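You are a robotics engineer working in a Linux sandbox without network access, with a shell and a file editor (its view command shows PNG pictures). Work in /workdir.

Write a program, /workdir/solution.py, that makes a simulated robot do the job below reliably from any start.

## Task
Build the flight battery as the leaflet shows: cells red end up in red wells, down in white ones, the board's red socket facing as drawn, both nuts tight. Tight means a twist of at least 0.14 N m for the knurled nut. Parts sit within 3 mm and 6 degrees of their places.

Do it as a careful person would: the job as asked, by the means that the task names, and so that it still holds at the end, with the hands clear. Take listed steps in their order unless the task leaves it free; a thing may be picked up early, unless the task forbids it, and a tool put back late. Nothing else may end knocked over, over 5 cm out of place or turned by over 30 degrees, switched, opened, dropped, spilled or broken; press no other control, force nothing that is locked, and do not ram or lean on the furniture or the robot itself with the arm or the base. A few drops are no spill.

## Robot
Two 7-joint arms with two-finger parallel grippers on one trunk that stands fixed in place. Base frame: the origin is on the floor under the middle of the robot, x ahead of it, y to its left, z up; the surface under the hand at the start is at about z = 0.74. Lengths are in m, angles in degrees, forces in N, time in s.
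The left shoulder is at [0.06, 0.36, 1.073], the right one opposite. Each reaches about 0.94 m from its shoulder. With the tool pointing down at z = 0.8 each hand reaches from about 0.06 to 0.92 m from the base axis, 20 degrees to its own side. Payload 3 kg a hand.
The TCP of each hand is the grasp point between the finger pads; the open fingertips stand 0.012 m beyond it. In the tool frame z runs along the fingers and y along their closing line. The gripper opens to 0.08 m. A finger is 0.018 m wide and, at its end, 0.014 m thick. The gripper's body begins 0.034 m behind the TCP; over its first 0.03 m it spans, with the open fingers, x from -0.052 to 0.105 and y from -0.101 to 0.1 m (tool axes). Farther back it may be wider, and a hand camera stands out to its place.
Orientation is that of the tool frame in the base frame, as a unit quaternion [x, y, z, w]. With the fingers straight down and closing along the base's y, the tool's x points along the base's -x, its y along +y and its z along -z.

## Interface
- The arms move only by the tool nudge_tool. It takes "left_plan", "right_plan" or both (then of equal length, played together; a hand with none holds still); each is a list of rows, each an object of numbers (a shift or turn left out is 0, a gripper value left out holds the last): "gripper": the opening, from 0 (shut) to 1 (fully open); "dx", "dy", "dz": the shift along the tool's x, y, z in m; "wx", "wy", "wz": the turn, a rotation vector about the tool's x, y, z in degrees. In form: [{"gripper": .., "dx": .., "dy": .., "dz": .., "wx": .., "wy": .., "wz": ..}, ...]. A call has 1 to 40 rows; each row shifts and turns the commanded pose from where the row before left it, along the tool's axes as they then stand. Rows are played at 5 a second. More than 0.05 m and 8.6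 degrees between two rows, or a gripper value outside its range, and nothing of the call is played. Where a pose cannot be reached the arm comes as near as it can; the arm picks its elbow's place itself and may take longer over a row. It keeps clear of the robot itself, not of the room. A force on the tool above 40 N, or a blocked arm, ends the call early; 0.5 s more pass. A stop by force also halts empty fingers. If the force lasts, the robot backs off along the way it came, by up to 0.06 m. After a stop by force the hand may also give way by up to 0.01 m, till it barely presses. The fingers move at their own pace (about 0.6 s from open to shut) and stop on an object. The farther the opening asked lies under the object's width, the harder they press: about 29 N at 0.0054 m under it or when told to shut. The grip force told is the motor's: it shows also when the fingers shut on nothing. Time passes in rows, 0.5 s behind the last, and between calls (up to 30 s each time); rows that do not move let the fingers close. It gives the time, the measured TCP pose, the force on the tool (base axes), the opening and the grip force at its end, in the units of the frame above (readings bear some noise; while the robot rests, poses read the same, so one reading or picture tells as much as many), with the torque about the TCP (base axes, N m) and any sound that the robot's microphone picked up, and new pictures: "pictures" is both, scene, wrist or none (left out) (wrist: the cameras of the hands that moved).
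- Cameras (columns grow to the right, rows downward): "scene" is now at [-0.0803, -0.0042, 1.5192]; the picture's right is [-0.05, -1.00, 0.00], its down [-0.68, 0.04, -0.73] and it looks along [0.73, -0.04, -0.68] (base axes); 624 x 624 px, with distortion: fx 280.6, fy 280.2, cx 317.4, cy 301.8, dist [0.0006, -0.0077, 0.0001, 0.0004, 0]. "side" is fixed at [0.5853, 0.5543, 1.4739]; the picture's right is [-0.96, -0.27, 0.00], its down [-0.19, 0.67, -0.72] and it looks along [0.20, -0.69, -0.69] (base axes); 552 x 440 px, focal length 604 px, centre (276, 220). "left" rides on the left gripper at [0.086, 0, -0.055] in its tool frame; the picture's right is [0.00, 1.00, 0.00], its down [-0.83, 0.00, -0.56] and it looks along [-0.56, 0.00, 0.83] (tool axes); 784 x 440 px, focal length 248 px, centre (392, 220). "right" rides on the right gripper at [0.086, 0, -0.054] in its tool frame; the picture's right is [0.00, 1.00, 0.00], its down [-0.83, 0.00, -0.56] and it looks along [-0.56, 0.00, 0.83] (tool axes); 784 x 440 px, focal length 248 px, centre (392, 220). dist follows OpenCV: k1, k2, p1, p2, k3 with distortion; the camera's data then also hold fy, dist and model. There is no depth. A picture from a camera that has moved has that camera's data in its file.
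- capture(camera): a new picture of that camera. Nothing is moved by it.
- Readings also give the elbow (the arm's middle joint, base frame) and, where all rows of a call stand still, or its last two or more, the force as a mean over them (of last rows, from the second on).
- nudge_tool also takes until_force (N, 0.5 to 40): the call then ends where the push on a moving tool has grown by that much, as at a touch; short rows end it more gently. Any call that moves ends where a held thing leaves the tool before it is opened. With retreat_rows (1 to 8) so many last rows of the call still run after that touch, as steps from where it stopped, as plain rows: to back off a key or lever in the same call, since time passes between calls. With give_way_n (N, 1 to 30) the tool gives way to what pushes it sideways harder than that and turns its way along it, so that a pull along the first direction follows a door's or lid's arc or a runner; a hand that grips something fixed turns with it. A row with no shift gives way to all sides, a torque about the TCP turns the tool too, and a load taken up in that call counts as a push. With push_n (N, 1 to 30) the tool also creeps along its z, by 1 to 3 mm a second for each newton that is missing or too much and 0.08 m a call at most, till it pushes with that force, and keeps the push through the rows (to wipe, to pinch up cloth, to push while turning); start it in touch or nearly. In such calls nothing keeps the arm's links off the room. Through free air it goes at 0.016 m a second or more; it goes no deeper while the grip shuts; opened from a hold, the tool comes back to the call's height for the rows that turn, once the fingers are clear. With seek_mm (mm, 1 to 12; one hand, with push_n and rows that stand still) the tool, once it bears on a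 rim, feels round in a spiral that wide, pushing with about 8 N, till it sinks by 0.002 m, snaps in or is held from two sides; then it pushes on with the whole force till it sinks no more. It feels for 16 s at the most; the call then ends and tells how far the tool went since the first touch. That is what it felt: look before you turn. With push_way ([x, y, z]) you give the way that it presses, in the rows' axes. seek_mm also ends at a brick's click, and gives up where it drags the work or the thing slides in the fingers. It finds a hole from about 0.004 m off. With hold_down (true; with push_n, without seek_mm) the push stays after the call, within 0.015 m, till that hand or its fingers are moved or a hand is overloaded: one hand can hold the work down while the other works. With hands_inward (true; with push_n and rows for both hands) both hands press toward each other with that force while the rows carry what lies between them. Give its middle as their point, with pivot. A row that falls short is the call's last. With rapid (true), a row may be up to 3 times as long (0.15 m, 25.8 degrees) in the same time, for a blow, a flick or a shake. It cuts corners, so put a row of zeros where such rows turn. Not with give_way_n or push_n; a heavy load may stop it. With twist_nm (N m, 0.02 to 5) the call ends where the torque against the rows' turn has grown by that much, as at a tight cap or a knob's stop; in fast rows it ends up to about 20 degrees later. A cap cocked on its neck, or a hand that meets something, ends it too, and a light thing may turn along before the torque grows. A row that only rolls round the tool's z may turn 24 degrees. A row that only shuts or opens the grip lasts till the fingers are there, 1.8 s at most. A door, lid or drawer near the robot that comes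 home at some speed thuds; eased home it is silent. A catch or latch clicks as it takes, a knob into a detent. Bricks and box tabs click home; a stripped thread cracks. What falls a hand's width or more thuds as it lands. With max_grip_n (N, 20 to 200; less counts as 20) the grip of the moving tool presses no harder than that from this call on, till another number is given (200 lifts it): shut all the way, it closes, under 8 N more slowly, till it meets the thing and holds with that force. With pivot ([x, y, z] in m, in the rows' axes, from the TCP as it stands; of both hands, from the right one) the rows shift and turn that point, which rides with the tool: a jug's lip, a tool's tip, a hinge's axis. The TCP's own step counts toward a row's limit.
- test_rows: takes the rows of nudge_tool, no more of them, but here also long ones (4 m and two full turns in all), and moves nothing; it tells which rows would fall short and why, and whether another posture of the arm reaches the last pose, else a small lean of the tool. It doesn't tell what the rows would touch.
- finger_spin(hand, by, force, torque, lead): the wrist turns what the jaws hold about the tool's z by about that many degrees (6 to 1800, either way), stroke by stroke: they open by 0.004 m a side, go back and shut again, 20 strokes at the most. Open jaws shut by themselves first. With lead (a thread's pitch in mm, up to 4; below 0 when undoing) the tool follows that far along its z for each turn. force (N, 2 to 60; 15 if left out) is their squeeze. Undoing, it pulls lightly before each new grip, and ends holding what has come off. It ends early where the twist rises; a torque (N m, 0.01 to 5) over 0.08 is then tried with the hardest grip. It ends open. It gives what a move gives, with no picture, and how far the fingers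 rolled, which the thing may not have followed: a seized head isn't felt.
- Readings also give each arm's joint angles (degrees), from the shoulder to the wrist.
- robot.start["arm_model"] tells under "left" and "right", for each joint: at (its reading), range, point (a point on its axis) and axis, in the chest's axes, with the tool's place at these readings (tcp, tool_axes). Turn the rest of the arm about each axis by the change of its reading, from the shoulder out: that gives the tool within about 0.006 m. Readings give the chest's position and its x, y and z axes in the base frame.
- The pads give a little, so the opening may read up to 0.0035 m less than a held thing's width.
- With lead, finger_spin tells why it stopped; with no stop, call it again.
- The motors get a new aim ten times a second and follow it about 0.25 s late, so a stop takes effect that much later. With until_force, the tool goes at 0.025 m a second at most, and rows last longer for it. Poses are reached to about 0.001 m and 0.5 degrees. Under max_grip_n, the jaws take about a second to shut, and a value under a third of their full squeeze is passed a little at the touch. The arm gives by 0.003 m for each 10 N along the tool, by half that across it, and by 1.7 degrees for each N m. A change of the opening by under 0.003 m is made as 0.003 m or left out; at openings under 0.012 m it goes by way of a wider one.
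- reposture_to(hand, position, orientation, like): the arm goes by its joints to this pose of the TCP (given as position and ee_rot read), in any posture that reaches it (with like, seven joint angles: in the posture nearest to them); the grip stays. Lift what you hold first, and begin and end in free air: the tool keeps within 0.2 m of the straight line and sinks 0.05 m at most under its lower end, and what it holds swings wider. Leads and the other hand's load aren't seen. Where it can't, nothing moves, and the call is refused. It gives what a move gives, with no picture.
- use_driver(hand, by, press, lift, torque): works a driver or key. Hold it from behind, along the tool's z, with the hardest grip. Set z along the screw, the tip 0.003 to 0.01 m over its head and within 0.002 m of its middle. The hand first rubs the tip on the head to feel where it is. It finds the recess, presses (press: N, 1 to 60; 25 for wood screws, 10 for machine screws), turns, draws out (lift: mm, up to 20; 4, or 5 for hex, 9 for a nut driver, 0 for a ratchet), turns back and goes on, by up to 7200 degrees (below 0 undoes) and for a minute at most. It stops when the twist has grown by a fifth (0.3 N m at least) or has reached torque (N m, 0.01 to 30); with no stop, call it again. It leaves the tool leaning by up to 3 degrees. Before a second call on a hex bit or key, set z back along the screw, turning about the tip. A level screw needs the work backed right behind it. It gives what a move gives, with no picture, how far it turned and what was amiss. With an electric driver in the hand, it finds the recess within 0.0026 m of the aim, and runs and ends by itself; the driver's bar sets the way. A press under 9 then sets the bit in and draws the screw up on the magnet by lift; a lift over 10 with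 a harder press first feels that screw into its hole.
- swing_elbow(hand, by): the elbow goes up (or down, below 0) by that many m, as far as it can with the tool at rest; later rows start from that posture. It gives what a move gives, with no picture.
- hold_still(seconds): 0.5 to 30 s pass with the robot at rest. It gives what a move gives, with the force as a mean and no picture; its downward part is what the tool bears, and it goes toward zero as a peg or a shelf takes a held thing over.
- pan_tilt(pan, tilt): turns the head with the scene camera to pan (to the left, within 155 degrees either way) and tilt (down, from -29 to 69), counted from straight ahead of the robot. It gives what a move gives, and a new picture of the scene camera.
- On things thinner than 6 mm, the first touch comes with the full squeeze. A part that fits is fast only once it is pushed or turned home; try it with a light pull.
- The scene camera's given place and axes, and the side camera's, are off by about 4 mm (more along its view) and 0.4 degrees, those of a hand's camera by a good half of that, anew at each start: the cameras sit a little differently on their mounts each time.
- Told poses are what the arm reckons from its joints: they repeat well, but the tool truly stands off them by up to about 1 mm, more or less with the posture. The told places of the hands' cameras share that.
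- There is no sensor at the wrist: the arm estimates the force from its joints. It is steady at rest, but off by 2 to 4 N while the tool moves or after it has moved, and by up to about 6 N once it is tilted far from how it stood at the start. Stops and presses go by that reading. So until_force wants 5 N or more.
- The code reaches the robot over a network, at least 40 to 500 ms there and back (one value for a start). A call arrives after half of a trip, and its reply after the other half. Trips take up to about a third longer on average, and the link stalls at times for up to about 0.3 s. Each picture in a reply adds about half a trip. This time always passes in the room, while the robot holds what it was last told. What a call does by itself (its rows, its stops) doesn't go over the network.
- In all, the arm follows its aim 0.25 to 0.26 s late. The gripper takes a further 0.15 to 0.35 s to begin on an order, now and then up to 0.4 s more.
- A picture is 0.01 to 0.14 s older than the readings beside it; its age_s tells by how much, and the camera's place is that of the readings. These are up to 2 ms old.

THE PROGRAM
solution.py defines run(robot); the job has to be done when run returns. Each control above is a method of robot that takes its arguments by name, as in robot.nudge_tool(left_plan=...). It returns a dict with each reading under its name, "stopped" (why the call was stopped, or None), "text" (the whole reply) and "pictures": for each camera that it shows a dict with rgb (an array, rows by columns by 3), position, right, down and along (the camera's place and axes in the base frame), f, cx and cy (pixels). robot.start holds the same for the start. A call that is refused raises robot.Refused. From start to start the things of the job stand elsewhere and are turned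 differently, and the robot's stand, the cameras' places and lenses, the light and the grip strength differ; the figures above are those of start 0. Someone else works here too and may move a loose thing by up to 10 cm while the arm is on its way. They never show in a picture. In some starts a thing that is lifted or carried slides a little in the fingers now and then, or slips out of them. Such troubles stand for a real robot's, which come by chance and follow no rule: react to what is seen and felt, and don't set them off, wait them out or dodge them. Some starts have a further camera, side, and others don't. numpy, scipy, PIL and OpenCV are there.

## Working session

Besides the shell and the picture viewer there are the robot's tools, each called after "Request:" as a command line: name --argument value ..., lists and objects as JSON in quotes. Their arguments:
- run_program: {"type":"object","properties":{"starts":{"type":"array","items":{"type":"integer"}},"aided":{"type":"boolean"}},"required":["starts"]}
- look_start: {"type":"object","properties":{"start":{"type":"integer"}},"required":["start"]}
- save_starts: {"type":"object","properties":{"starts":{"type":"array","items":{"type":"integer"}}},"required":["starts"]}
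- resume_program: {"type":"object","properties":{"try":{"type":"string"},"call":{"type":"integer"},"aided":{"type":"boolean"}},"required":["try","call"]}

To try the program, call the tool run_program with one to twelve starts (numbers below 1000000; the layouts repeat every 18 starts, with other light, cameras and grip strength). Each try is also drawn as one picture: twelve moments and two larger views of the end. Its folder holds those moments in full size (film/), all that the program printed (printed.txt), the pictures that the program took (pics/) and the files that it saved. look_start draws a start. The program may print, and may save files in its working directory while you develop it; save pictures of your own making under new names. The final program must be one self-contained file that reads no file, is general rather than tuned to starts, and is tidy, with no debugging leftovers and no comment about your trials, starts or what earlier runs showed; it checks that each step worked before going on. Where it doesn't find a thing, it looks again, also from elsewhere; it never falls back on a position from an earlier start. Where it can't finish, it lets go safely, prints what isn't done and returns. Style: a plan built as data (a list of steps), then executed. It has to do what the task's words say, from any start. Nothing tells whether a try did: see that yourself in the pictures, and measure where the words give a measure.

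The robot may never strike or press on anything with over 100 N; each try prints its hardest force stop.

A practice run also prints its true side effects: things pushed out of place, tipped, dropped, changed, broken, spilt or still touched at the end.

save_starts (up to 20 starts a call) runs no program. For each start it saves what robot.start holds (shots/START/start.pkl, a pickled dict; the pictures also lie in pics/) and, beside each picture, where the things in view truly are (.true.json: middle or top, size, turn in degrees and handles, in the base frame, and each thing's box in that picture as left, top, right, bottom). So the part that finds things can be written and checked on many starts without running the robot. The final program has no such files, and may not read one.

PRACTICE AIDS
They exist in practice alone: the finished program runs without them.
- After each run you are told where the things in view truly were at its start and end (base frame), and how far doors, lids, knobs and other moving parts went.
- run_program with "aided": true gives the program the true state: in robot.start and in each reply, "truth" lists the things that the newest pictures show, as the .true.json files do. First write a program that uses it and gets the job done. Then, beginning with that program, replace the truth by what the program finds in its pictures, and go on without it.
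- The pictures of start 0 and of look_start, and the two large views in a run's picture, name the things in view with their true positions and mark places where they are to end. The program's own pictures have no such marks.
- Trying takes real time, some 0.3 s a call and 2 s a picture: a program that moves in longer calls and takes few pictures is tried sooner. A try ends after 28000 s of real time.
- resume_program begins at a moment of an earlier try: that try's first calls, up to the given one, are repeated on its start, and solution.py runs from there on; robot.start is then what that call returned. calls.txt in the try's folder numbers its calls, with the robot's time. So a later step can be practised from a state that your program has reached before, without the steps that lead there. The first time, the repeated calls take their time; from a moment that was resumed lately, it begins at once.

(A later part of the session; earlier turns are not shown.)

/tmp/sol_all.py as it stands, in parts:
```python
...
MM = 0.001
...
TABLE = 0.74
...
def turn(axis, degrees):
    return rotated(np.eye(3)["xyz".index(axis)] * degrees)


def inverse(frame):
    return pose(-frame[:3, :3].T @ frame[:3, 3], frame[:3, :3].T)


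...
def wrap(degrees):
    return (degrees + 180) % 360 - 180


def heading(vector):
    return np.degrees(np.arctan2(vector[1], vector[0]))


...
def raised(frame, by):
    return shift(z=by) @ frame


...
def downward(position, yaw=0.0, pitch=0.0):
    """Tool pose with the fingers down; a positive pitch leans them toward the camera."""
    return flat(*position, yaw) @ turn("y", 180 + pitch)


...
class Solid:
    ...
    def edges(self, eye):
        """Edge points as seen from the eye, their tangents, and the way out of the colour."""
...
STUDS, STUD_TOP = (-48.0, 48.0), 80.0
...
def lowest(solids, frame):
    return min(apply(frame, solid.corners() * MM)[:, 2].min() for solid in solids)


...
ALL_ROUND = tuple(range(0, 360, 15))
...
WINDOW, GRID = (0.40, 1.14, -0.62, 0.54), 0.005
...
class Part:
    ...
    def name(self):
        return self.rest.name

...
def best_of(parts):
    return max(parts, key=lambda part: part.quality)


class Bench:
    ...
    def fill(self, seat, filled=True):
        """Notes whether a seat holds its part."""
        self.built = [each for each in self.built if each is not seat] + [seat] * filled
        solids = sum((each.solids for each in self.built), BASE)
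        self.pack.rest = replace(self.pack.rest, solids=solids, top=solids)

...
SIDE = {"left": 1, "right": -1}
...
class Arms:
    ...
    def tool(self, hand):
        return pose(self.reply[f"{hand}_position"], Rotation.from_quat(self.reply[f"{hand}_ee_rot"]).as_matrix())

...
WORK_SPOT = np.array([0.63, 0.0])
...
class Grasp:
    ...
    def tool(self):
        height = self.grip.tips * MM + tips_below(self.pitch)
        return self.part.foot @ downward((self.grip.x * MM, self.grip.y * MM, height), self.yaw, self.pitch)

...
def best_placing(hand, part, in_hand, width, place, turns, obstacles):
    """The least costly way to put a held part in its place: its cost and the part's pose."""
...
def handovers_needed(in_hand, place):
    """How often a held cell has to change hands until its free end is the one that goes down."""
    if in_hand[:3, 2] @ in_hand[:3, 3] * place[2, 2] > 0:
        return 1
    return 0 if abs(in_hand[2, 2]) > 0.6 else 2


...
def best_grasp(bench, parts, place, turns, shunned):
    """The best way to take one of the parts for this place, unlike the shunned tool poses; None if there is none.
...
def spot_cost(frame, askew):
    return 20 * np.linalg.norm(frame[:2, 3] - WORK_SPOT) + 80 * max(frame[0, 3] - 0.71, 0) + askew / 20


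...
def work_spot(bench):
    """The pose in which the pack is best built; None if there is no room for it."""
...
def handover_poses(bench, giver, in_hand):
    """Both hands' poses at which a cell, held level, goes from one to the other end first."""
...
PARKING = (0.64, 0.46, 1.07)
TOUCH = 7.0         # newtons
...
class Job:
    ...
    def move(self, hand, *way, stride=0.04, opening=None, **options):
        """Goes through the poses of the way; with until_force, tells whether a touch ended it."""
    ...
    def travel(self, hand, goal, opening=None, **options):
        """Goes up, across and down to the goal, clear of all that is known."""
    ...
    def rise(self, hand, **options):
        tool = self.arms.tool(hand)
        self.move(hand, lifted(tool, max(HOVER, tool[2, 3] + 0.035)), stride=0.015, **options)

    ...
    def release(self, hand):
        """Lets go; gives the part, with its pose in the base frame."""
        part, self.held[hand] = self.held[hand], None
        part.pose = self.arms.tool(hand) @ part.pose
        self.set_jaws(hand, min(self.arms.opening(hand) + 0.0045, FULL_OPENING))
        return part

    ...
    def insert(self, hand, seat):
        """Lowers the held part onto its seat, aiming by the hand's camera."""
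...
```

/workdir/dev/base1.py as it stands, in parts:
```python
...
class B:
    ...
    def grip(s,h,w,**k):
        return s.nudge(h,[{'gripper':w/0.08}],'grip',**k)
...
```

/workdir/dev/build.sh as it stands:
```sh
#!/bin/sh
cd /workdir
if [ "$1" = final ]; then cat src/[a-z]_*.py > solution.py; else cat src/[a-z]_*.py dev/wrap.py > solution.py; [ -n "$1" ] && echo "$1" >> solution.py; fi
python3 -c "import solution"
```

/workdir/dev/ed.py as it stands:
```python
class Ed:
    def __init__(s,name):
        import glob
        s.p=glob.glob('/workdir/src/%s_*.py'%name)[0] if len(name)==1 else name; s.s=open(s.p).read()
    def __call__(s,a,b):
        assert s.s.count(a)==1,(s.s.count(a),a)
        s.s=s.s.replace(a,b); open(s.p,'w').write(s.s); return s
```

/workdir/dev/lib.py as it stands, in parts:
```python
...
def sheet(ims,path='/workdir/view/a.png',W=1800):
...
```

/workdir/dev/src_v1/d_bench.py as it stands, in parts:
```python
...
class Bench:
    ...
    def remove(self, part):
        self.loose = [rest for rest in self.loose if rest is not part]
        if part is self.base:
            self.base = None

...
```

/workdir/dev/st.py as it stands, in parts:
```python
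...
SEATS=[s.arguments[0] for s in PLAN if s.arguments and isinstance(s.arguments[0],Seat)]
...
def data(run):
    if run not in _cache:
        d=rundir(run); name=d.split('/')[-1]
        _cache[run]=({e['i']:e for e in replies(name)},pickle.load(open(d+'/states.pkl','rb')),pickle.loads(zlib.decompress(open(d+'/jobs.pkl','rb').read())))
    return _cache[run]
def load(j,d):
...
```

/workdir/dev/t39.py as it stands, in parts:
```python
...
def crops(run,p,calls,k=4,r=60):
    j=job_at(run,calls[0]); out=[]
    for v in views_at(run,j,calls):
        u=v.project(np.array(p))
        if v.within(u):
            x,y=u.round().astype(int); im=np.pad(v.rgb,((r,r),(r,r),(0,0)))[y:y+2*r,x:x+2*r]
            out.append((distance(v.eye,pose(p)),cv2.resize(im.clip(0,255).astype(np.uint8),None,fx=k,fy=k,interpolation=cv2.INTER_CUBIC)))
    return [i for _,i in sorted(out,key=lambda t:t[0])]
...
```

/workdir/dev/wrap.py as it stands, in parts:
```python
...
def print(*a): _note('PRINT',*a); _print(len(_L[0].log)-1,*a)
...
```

```bash
cd /workdir/dev; grep -n "" ../runs/030_start93/notes.txt | sed -n '175,260p' | cut -c1-210 | grep -v "text" | head -60; cat t39.py
```

```text
175: 256  survey missing [] ba0(584 -57 740 0.73) nu6(659 -261 740 0.98) nu6~(647 -250 780 0.75)
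176: 258   locate base q0.99 n86/17  [584.2 -58.1 740.6] y90.1 t[ 0. -0.] moved [ 0.3 -0.7  0.6] ERR [ 0.2 -0.1] foot 0.6 yaw 91.0 tilt 0
177: 258   seated nut False q0.00 n0/20 [0. 0. 0.]
178: 260   locate nut q0.00 n0/20 ASKEW [ 646.7 -249.6  779.7] y0.0 t[ 1.4 -0.7] moved [0. 0. 0.] ERR [-13.3  11.4] foot 39.7 yaw 164.0 tilt 0
179: 260  grasp right nut 6 x 0.0 w 19.7 tips 3.5 yaw 60 pitch 0
180: 260 PRINT screw nut 1 on: the nut is not where it was
181: 268  survey missing [] ba0(585 -58 740 0.71) nu6(659 -261 740 0.98) nu6(785 -456 740 0.64)
182: 270   locate base q0.99 n84/17  [584.2 -57.9 740.7] y90.2 t[ 0. -0.] moved [-0.4 -0.3  0.7] ERR [0.2 0.1] foot 0.7 yaw 91.0 tilt 0
183: 270   seated nut False q0.00 n0/20 [0. 0. 0.]
184: 272   locate nut q0.81 n26/1  [ 660.8 -261.7  740. ] y0.0 t[0. 0.] moved [ 1.5 -0.6 -0. ] ERR [ 0.8 -0.7] foot -0.0 yaw 164.0 tilt 0
185: 272  grasp right nut 6 x 0.0 w 19.7 tips 3.5 yaw 60 pitch 0
186: 274    guarded r free off [ 0.8 -0.2  0.8] F [-0.5, 0.5, -0.4]
187: 275  took w 19.1 N 26.8
188: 276 DROP at [ 629.3 -196.8  827. ]
189: 277 PRINT screw nut 1 on: the nut slipped out of the right hand
190: 285  survey missing [] ba0(585 -58 740 0.72) nu6~(616 -190 744 0.59) nu6~(802 -98 819 0.51)
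191: 287   locate base q0.91 n78/17  [584.  -58.  740.8] y90.1 t[ 0. -0.] moved [-0.9 -0.5  0.7] ERR [ 0. -0.] foot 0.8 yaw 91.0 tilt 0
192: 287   seated nut False q0.13 n4/20 [-0.4 -0.1 -4.9]
193: 289   locate nut q0.60 n18/20  [ 623.2 -193.9  740. ] y0.2 t[ 0. -0.] moved [ 7.1 -3.5 -3.7] ERR [ 1.2 -1.9] foot 4.0 yaw -148.0 tilt 90
194: 289  grasp right nut 6 x 0.0 w 19.7 tips 3.5 yaw 345 pitch 0
195: 291   locate nut q0.42 n13/8  [ 623.2 -193.9  740. ] y0.2 t[ 0. -0.] moved [0. 0. 0.] ERR [ 1.2 -1.9] foot 4.0 yaw -148.0 tilt 90
196: 291  grasp right nut 6 x 0.0 w 19.7 tips 3.5 yaw 90 pitch 0
197: 291 PRINT screw nut 1 on: the nut is not where it was
198: 300  survey missing [] ba0(584 -58 740 0.73) nu6~(804 -102 817 0.49) nu6~(596 -139 779 0.46)
199: 302   locate base q0.96 n82/17  [584.1 -58.  740.5] y90.2 t[0. 0.] moved [ 0.2 -0.2  0.5] ERR [ 0.1 -0. ] foot 0.5 yaw 91.0 tilt 0
200: 302   seated nut False q0.00 n0/20 [0. 0. 0.]
201: 304   locate nut q0.29 n9/20 ASKEW [ 595.8 -139.2  778.8] y0.0 t[ 0.1 -5.6] moved [0. 0. 0.] ERR [-26.2  52.8] foot 42.8 yaw -148.0 tilt 90
202: 304  grasp right nut 6 x 0.0 w 19.7 tips 3.5 yaw 90 pitch 0
203: 304 PRINT screw nut 1 on: the nut is not where it was
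204: 315  survey missing ['nut'] ba0(583 -58 740 0.71)
205: 317   locate base q0.99 n86/17  [584.1 -58.  740.6] y90.1 t[ 0. -0.] moved [0.6 0.1 0.6] ERR [ 0.1 -0. ] foot 0.6 yaw 91.0 tilt 0
206: 317   seated nut False q0.00 n0/20 [0. 0. 0.]
207: 317 PRINT screw nut 1 on: there is no such part that can be taken
208: 320 PRINT Not done: screw nut 1 on; screw nut 2 on; tighten nut 1; tighten nut 2; hands clear
"""crop of a point in the logged pictures: RUN x y z calls..."""
from st import *
def crops(run,p,calls,k=4,r=60):
    j=job_at(run,calls[0]); out=[]
    for v in views_at(run,j,calls):
        u=v.project(np.array(p))
        if v.within(u):
            x,y=u.round().astype(int); im=np.pad(v.rgb,((r,r),(r,r),(0,0)))[y:y+2*r,x:x+2*r]
            out.append((distance(v.eye,pose(p)),cv2.resize(im.clip(0,255).astype(np.uint8),None,fx=k,fy=k,interpolation=cv2.INTER_CUBIC)))
    return [i for _,i in sorted(out,key=lambda t:t[0])]
if __name__=='__main__':
    ims=[]
    for run,p,calls in (('026_start74',(.701,-.004,.746),range(136,148)),('026_start77',(.718,.173,.763),range(58,72)),('026_start78',(.695,-.004,.772),range(140,153)),('026_start80',(.731,.261,.757),range(149,160))):
        ims+=crops(run,p,list(calls),3,55)[:4]
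    sheet(ims,W=1320)
```

```bash
cd /workdir/dev; cat > t47.py <<'E'
from t39 import *
R=data('030_start93')[0]
for i in (225,228,242,256,285,289,300): print(i,[(t['centre'],t['yaw'],t['tilt']) for t in R[i]['truth'] if 'nut' in t['name']])
ims=crops('030_start93',(.634,-.204,.750),list(range(217,240)),5,22)[:8]
ims+=crops('030_start93',(.622,-.192,.750),list(range(278,293)),5,22)[:8]
ims+=crops('030_start93',(.659,-.261,.750),list(range(217,240)),5,22)[:8]
sheet(ims,W=1760)
E
python3 t47.py
```

```text
225 [([0.634, -0.204, 0.75], -106.0, 90), ([0.66, -0.261, 0.746], 164.0, 0)]Traceback (most recent call last):
  File "/workdir/dev/t47.py", line 3, in <module>
    for i in (225,228,242,256,285,289,300): print(i,[(t['centre'],t['yaw'],t['tilt']) for t in R[i]['truth'] if 'nut' in t['name']])
                                                                                               ~^^^
KeyError: 228
```

View /workdir/view/a.png

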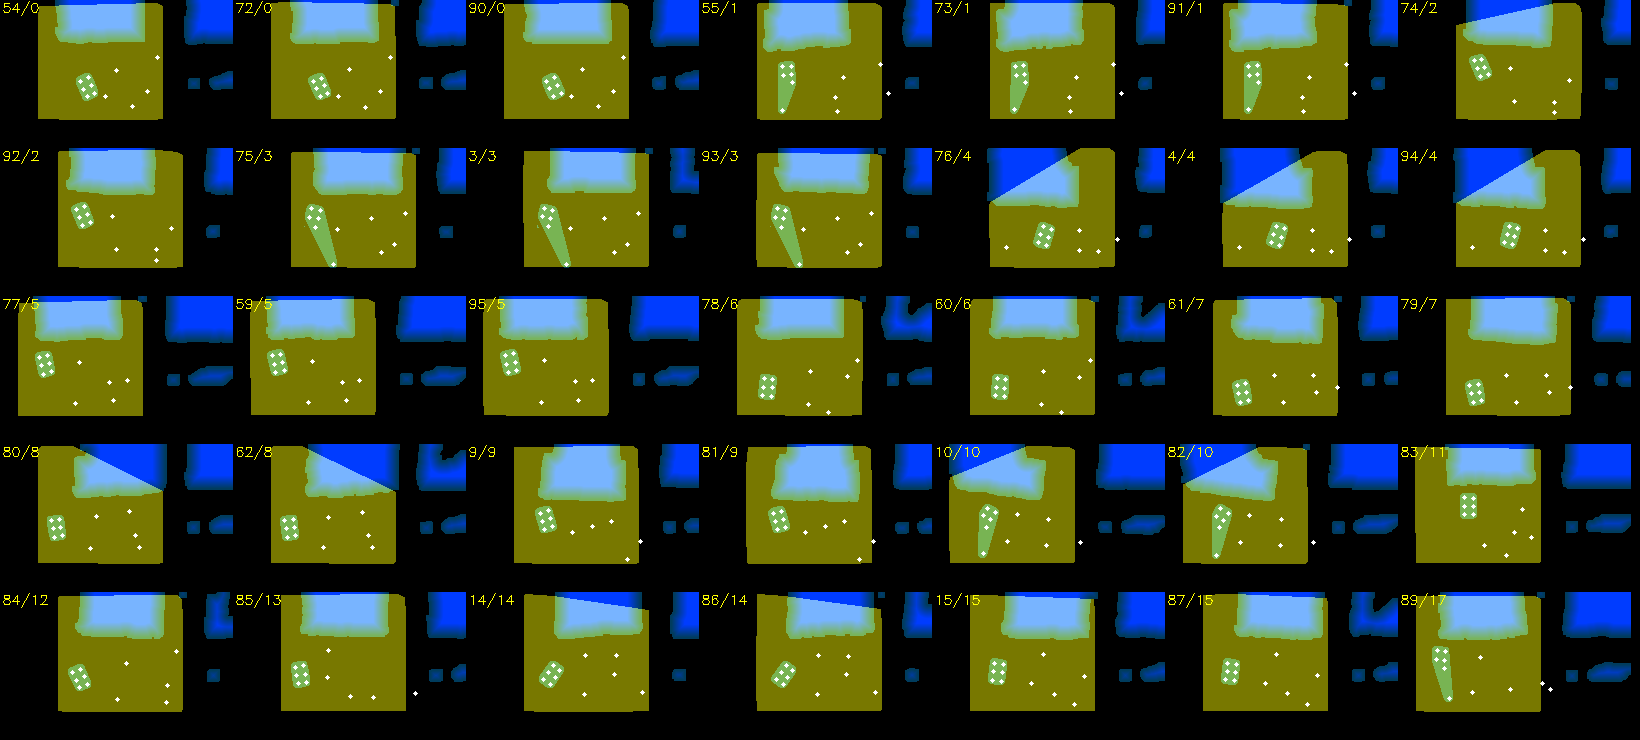

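```bash
cd /workdir/dev; sed -i 's/^for i in (225,228,242,256,285,289,300): /for i in [k for k in R if k>216 and R[k].get("truth")][::4]: /' t47.py; python3 t47.py
```

```text
220 [([0.634, -0.204, 0.75], -106.0, 90), ([0.66, -0.261, 0.746], 164.0, 0)]
224 [([0.634, -0.204, 0.75], -106.0, 90), ([0.66, -0.261, 0.746], 164.0, 0)]
235 [([0.634, -0.204, 0.75], -106.0, 90), ([0.66, -0.261, 0.746], 164.0, 0)]
244 [([0.634, -0.204, 0.75], -106.0, 90), ([0.66, -0.261, 0.746], 164.0, 0)]
252 [([0.634, -0.204, 0.75], -106.0, 90), ([0.66, -0.261, 0.746], 164.0, 0)]
260 [([0.634, -0.204, 0.75], -106.0, 90), ([0.66, -0.261, 0.746], 164.0, 0)]
270 [([0.634, -0.204, 0.75], -106.0, 90), ([0.66, -0.261, 0.746], 164.0, 0)]
283 [([0.634, -0.204, 0.75], -106.0, 90), ([0.622, -0.192, 0.75], -148.0, 90)]
296 [([0.634, -0.204, 0.75], -106.0, 90), ([0.622, -0.192, 0.75], -148.0, 90)]
304 [([0.634, -0.204, 0.75], -106.0, 90), ([0.622, -0.192, 0.75], -148.0, 90)]
311 [([0.634, -0.204, 0.75], -106.0, 90), ([0.622, -0.192, 0.75], -148.0, 90)]
```

View /workdir/view/a.png

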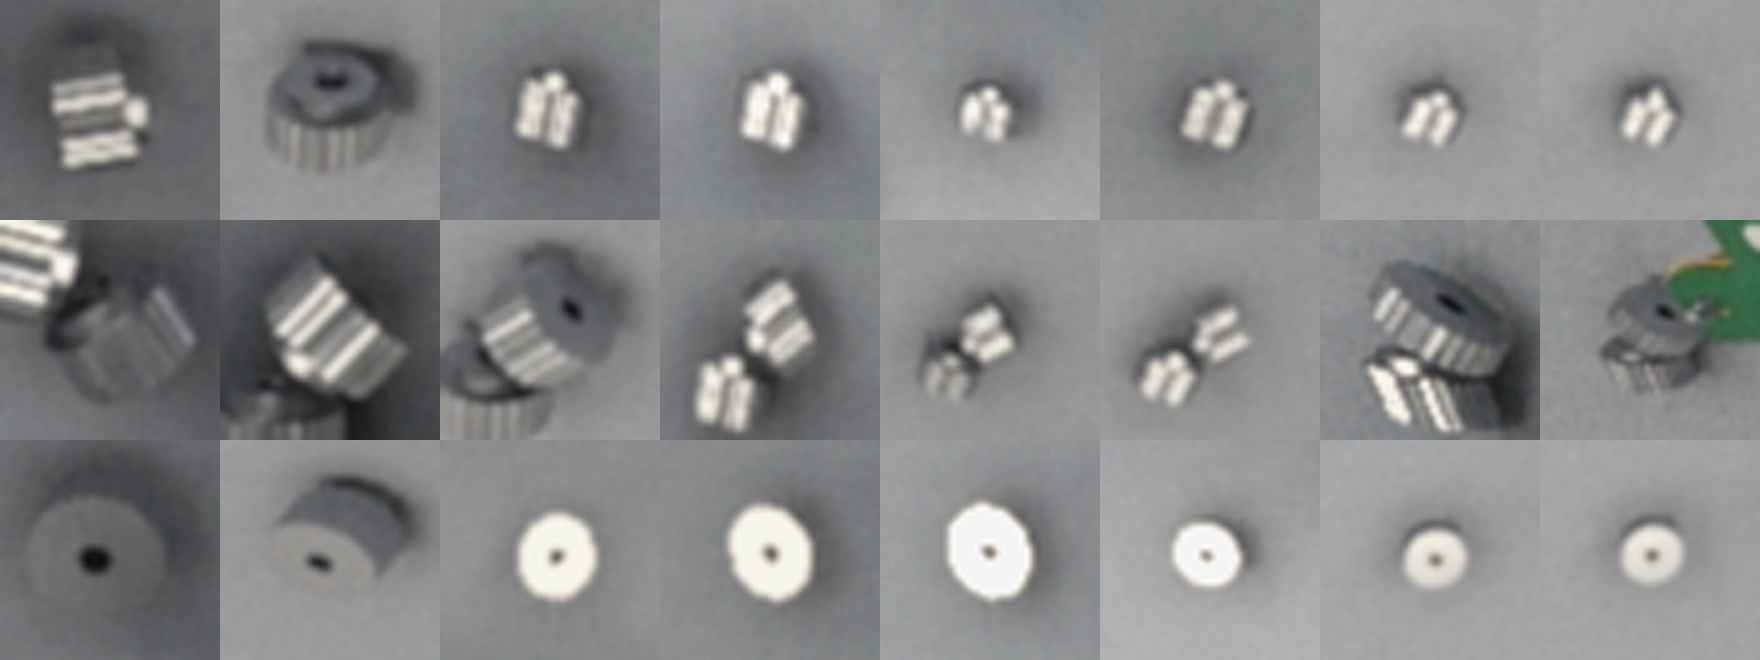

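```bash
cd /workdir/dev; cat > /tmp/e.py <<'E'
import sys; sys.path.insert(0,'/workdir/dev')
from ed import Ed
d=Ed('d')
d('''def best_of(parts):
    return max(parts, key=lambda part: part.quality)
''','''def best_of(parts):
    return max(parts, key=lambda part: part.quality)


def square_edges(corners):
    """The rectangle that suits a convex outline: each side's outward normal, and how far out it lies."""
    sides = (np.roll(corners, 1, 0) - corners) @ (1, 1j)
    yaw = np.angle((np.abs(sides) * np.exp(4j * np.angle(sides))).sum(), deg=True) / 4
    normals = np.array([turn("z", yaw + by)[:2, 0] for by in (0, 90, 180, 270)])
    return normals, (corners @ normals.T).max(0)
''')
d('''        self.sleeves = []
        self.mapped = False
''','''        self.normals, self.edges = square_edges(1.15 * np.array([(1, 0), (0, 1), (-1, 0), (0, -1)]))
        self.sleeves = []
        self.mapped = False
''')
d('''    def named(self, name):
''','''    def inland(self, point):
        """How far a point is from each of the table's edges."""
        return self.edges - self.normals @ point[:2]

    def named(self, name):
''')
d('''        top = np.zeros(votes.shape, np.uint8)
        cv2.fillConvexPoly(top, cv2.convexHull(cv2.findNonZero((votes > 1.5).astype(np.uint8))), 1)
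        self.top, cells = top > 0, self.named("cell")
''','''        hull = cv2.convexHull(cv2.findNonZero((votes > 1.5).astype(np.uint8)))
        self.top = cv2.fillConvexPoly(np.zeros(votes.shape, np.uint8), hull, 1) > 0
        self.normals, self.edges = square_edges(hull[:, 0, ::-1] * GRID + WINDOW[::2])
        cells = self.named("cell")
''')
f=Ed('f')
f('''def route(hand, start, goal, opening, load, obstacles):
    """The lowest way up, across and down that leaves the hand and its load room; None if there is none."""
    def clear(tool):
''','''def parking(bench, hand):
    """Where an idle hand waits: off to its side, and short of the wall that may stand behind the table."""
    spots = np.linspace((0.64, 0.46, 1.07), (0.45, 0.36, 1.07), 9) * (1, SIDE[hand], 1)
    far = bench.normals[:, 0] > 0.35
    return downward(next((spot for spot in spots if bench.inland(spot)[far].min() > 0.13), spots[-1]))


def turning_point(bench, up, over, loaded):
    """A place on the robot's side of a way where the hand may turn; a load is kept well over the table."""
    a, b = up[:3, 3], over[:3, 3]
    least = np.minimum(bench.inland(a), bench.inland(b)).clip(max=INLAND) - MM
    points = np.linspace((min(a[0], b[0]) - 0.08, *(a + b)[1:] / 2), (a + b) / 2, 12)
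    return next(point for point in points if not loaded or all(bench.inland(point) > least))


def route(bench, hand, start, goal, opening, load):
    """The lowest way up, across and down that leaves the hand and its load room; None if there is none."""
    obstacles = bench.obstacles()

    def clear(tool):
''')
f('''        nearer = (min(up[0, 3], over[0, 3]) - 0.08, *(up + over)[1:3, 3] / 2)
''','''        nearer = turning_point(bench, up, over, load is not None)
''')
f('''MAKESHIFT = 200 ''','''INLAND = 0.09               # how far from the table's edges a part is handled, where there is a choice
MAKESHIFT = 200 ''')
g=Ed('g')
g('''PARKING = (0.64, 0.46, 1.07)
''','')
g('''route(hand, self.arms.tool(hand), goal, width, self.held[hand], self.bench.obstacles())''','''route(self.bench, hand, self.arms.tool(hand), goal, width, self.held[hand])''')
g('''downward(np.multiply(PARKING, (1, SIDE[hand], 1)))''','''parking(self.bench, hand)''')
w=Ed('/workdir/dev/wrap.py')
w("d.update(heights=b.heights,top=b.top)","d.update(heights=b.heights,top=b.top,normals=b.normals,edges=b.edges)")
w("b.heights=d['heights']; b.top=d['top']","b.heights=d['heights']; b.top=d['top']; b.normals,b.edges=square_edges(cv2.convexHull(cv2.findNonZero(b.top.astype(np.uint8)))[:,0,::-1]*GRID+WINDOW[::2])")
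s=Ed('/workdir/dev/st.py')
s("b.heights=d['heights']; b.top=d['top']","b.heights=d['heights']; b.top=d['top']; b.normals,b.edges=square_edges(cv2.convexHull(cv2.findNonZero(b.top.astype(np.uint8)))[:,0,::-1]*GRID+WINDOW[::2])")
s=Ed('/workdir/dev/t14.py')
s("H,top,sl,True\n","H,top,sl,True\n    b.normals,b.edges=square_edges(cv2.convexHull(cv2.findNonZero(b.top.astype(np.uint8)))[:,0,::-1]*GRID+WINDOW[::2])\n")
E
python3 /tmp/e.py; ls /tmp/bench*.pkl | wc -l; cat > t48.py <<'E'
"""offline: the loaded routes in all layouts"""
from t14 import *
from multiprocessing import Pool
def one(s):
    b=load(s); pack=work_spot(b)
    out='%2d spot %.0f %.0f %.0f in %.0f park %s %s:'%(s,*pack[:2,3]*1000,heading(pack[:3,0]),b.inland(pack[:3,3]).min()*1000,(parking(b,'left')[:2,3]*100).round(),(parking(b,'right')[:2,3]*100).round())
    b.pack.pose=pack; tot=0
    for seat in SEATS:
        g=best_grasp(b,b.named(seat.name),pack@seat.place,seat.turns,[]); p=g.part; b.parts.remove(p)
        held=Part(p.rest,g.in_hand); w=g.grip.width*MM
        if p.name=='cell' and handovers_needed(g.in_hand,seat.place): goal=handover_poses(b,g.hand,g.in_hand)[0]; tag='*'
        else:
            c,final=best_placing(g.hand,p,g.in_hand,w,pack@seat.place,seat.turns,b.obstacles()); tag='!' if c==np.inf else ''
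            goal=raised(final@inverse(g.in_hand),(STUD_TOP+14-lowest(p.solids,inverse(pack)@final)/MM)*MM)
        way=route(b,g.hand,g.tool,goal,w,held)
        if way is None: out+=' NONE'
        else: out+=' %s%s%d:%.0f/%.0f'%(p.name[0],tag,len(way)-3,(way[0][2,3]-TABLE)*100,min(b.inland(t[:3,3])[b.normals[:,0]<-0.35].min() for t in way)*100)
        b.fill(seat)
    return out
if __name__=='__main__':
    for o in Pool(4).map(one,list(map(int,sys.argv[1:])) or range(18)): print(o)
E
nproc; time OMP_NUM_THREADS=1 python3 t48.py
```

```text
18
2
 0 spot 600 210 90 in 56 park [64. 46.] [ 64. -46.]: c0:13/7 c0:16/7 c0:13/4 c0:9/7 c0:16/4 c*0:9/6 s0:9/3 b0:9/6 n0:7/6 n0:13/6
 1 spot 630 0 90 in 113 park [64. 46.] [ 64. -46.]: c2:9/8 c0:16/13 c0:16/10 c0:11/13 c0:11/9 c*0:9/8 s0:9/11 b0:11/11 n0:7/11 n0:13/12
 2 spot 630 0 90 in 91 park [64. 46.] [ 64. -46.]: c0:9/11 c0:13/11 c0:16/7 c0:9/11 c0:9/7 c*0:9/10 s0:7/9 b0:11/9 n0:7/9 n0:13/4
 3 spot 585 -60 90 in 47 park [64. 46.] [ 64. -46.]: c2:9/2 c0:16/6 c0:9/3 c0:9/6 c0:16/3 c*0:9/14 s0:9/5 b1:9/5 n0:9/5 n0:13/5
 4 spot 585 0 90 in 69 park [64. 46.] [ 64. -46.]: c0:13/8 c0:9/9 c0:16/5 c0:11/9 c0:11/5 c*0:9/17 s0:9/7 b1:9/7 n0:7/7 n0:13/7
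 5 spot 720 120 90 in 176 park [64. 46.] [ 64. -46.]: c0:16/19 c2:13/11 c0:16/16 c0:9/19 c2:9/9 c*0:9/6 s2:7/6 b2:9/9 n2:7/9 n2:11/7
 6 spot 705 -30 90 in 168 park [64. 46.] [ 64. -46.]: c0:16/10 c0:16/14 c2:9/9 c2:13/10 c0:16/15 c*0:9/10 s2:7/6 b0:11/17 n2:7/9 n2:7/2
 7 spot 720 0 75 in 180 park [64. 46.] [ 64. -46.]: c0:16/7 c2:13/10 c0:16/11 c0:16/15 c0:9/8 c*0:9/6 s0:11/18 b0:11/15 n0:7/12 n0:11/7
 8 spot 630 0 90 in 110 park [64. 46.] [ 64. -46.]: c0:9/13 c0:16/13 c0:16/9 c0:16/13 c0:16/9 c*0:9/11 s0:9/11 b1:9/11 n2:7/9 n0:13/11
 9 spot 630 0 90 in 90 park [64. 46.] [ 64. -46.]: c0:13/11 c2:13/10 c0:16/7 c0:13/11 c0:13/7 c*0:9/10 s0:9/9 b0:11/9 n0:7/3 n0:13/9
10 spot 675 45 60 in 142 park [64. 46.] [ 64. -46.]: c0:9/7 c2:9/10 c0:9/13 c2:9/9 c2:9/10 c*0:9/14 s0:9/14 b0:11/10 n2:11/9 n0:13/10
11 spot 630 135 90 in 90 park [64. 46.] [ 64. -46.]: c0:9/11 c0:9/11 c0:16/7 c0:9/11 c0:9/7 c*0:9/6 s0:9/9 b0:11/9 n2:7/4 n0:13/9
12 spot 602 -45 -93 in 63 park [64. 46.] [ 64. -46.]: c0:16/5 c0:16/4 c0:16/8 c2:13/5 c0:9/8 c*0:9/14 s0:9/6 b0:9/6 n0:13/7 n0:7/5
13 spot 720 -90 90 in 176 park [64. 46.] [ 64. -46.]: c2:9/11 c0:9/19 c0:13/16 c2:13/9 c2:9/9 c*0:9/6 s2:9/10 b2:9/8 n2:7/7 n2:7/7
14 spot 630 -15 90 in 99 park [64. 46.] [ 64. -46.]: c0:9/12 c0:9/12 c0:13/8 c0:9/12 c0:16/8 c*0:9/11 s0:9/10 b1:7/10 n0:7/10 n0:13/10
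15 spot 630 75 90 in 91 park [64. 46.] [ 64. -46.]: c0:16/11 c0:16/11 c0:11/7 c0:11/11 c0:13/7 c*0:9/14 s0:9/9 b0:11/9 n0:9/9 n0:13/4
16 spot 540 -45 90 in 110 park [57. 42.] [ 59. -44.]: c0:9/11 c0:16/13 c2:9/9 c0:9/12 c2:9/7 c*0:9/11 s0:7/9 b0:9/11 n0:7/8 n0:11/12
17 spot 765 0 90 in 175 park [64. 46.] [ 64. -46.]: c2:9/7 c0:16/24 c2:9/12 c0:13/22 c0:16/20 c*0:9/6 s2:9/9 b2:7/9 n0:7/14 n2:7/9
real	2m47.075s
user	5m18.394s
sys	0m0.113s
```

```bash
cd /workdir/dev; cat > /tmp/e.py <<'E'
import sys; sys.path.insert(0,'/workdir/dev')
from ed import Ed
f=Ed('f')
f('''def spot_cost(frame, askew):
    return 20 * np.linalg.norm(frame[:2, 3] - WORK_SPOT) + 80 * max(frame[0, 3] - 0.71, 0) + askew / 20
''','''def spot_cost(bench, frame, askew):
    too_far, at_edge = max(frame[0, 3] - 0.71, 0), max(INLAND - bench.inland(frame[:3, 3]).min(), 0)
    return 20 * np.linalg.norm(frame[:2, 3] - WORK_SPOT) + 80 * too_far + 120 * at_edge + askew / 20
''')
f('''            options.append((spot_cost(foot, abs(yaw - 90)) + max(0.05 - gap, 0) * 60, foot @ part.rest.lie))
''','''            cost = spot_cost(bench, foot, abs(yaw - 90)) + max(0.05 - gap, 0) * 60
            options.append((cost, foot @ part.rest.lie))
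''')
f("spot_cost(base.pose, askew)","spot_cost(bench, base.pose, askew)")
E
python3 /tmp/e.py; sed -i 's/Pool(4)/Pool(2)/' t48.py; time OMP_NUM_THREADS=1 python3 t48.py 0 3 4 12 16 2
```

```text
 0 spot 630 210 90 in 86 park [64. 46.] [ 64. -46.]: c0:16/10 c0:16/10 c0:13/7 c0:9/10 c0:16/7 c*0:9/6 s0:9/6 b0:9/9 n0:7/9 n0:13/6
 3 spot 705 -120 105 in 167 park [64. 46.] [ 64. -46.]: c2:9/2 c0:16/18 c2:9/9 c0:9/18 c2:9/9 c*0:9/6 s2:9/10 b0:11/17 n2:7/8 n2:11/9
 4 spot 615 135 90 in 110 park [64. 46.] [ 64. -46.]: c0:13/13 c0:13/13 c0:16/9 c0:9/13 c0:13/9 c*0:9/11 s1:9/11 b0:9/11 n0:7/9 n0:13/8
12 spot 630 -15 90 in 90 park [64. 46.] [ 64. -46.]: c0:13/11 c0:16/11 c0:16/7 c0:16/11 c0:16/7 c*0:9/14 s0:9/9 b1:9/9 n0:7/9 n0:13/5
16 spot 540 -45 90 in 110 park [57. 42.] [ 59. -44.]: c0:9/11 c0:16/13 c2:9/9 c0:9/12 c2:9/7 c*0:9/11 s0:7/9 b0:9/11 n0:7/8 n0:11/12
 2 spot 630 0 90 in 91 park [64. 46.] [ 64. -46.]: c0:9/11 c0:13/11 c0:16/7 c0:9/11 c0:9/7 c*0:9/10 s0:7/9 b0:11/9 n0:7/9 n0:13/4
real	0m54.297s
user	1m44.537s
sys	0m0.101s
```

```bash
cd /workdir/dev; cat > /tmp/e.py <<'E'
import sys; sys.path.insert(0,'/workdir/dev')
from ed import Ed
g=Ed('g')
g('''    def set_down(self, hand, places, turns):
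        """Puts the held part on the table, in the first of the places that the hand can serve."""
''','''    def lower(self, hand):
        """Lowers the held part till it touches, and leaves it there."""
        tool = self.arms.tool(hand)
        self.move(hand, raised(tool, TABLE - tool[2, 3]), stride=0.004, until_force=TOUCH)
        self.bench.parts.append(self.release(hand))
        self.rise(hand)

    def set_down(self, hand, places, turns):
        """Puts the held part on the table, in the first of the places that the hand can serve."""
''')
g('''                goal = final @ inverse(part.pose)
                self.travel(hand, raised(goal, 0.02))
                self.move(hand, raised(goal, -0.01), stride=0.004, until_force=TOUCH)
                self.bench.parts.append(self.release(hand))
                self.rise(hand)
                return
''','''                self.travel(hand, raised(final @ inverse(part.pose), 0.02))
                self.lower(hand)
                return
''')
g('''        self.set_down(hand, places[:60], (0, 180) if part.rest.period else ALL_ROUND[::2])
''','''        try:
            self.set_down(hand, places[:60], (0, 180) if part.rest.period else ALL_ROUND[::2])
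        except Setback:
            if not self.held[hand]:
                raise
            self.lower(hand)
''')
g('''        """Puts the held part down wherever there is room, the way up that is easiest for the hand."""''',
'''        """Puts the held part down where there is room, the way up that is easiest; failing that, where it is."""''')
Ed('h')('ATTEMPTS = 8','ATTEMPTS = 10')
E
python3 /tmp/e.py; ./build.sh
```

```text
(no output)
```

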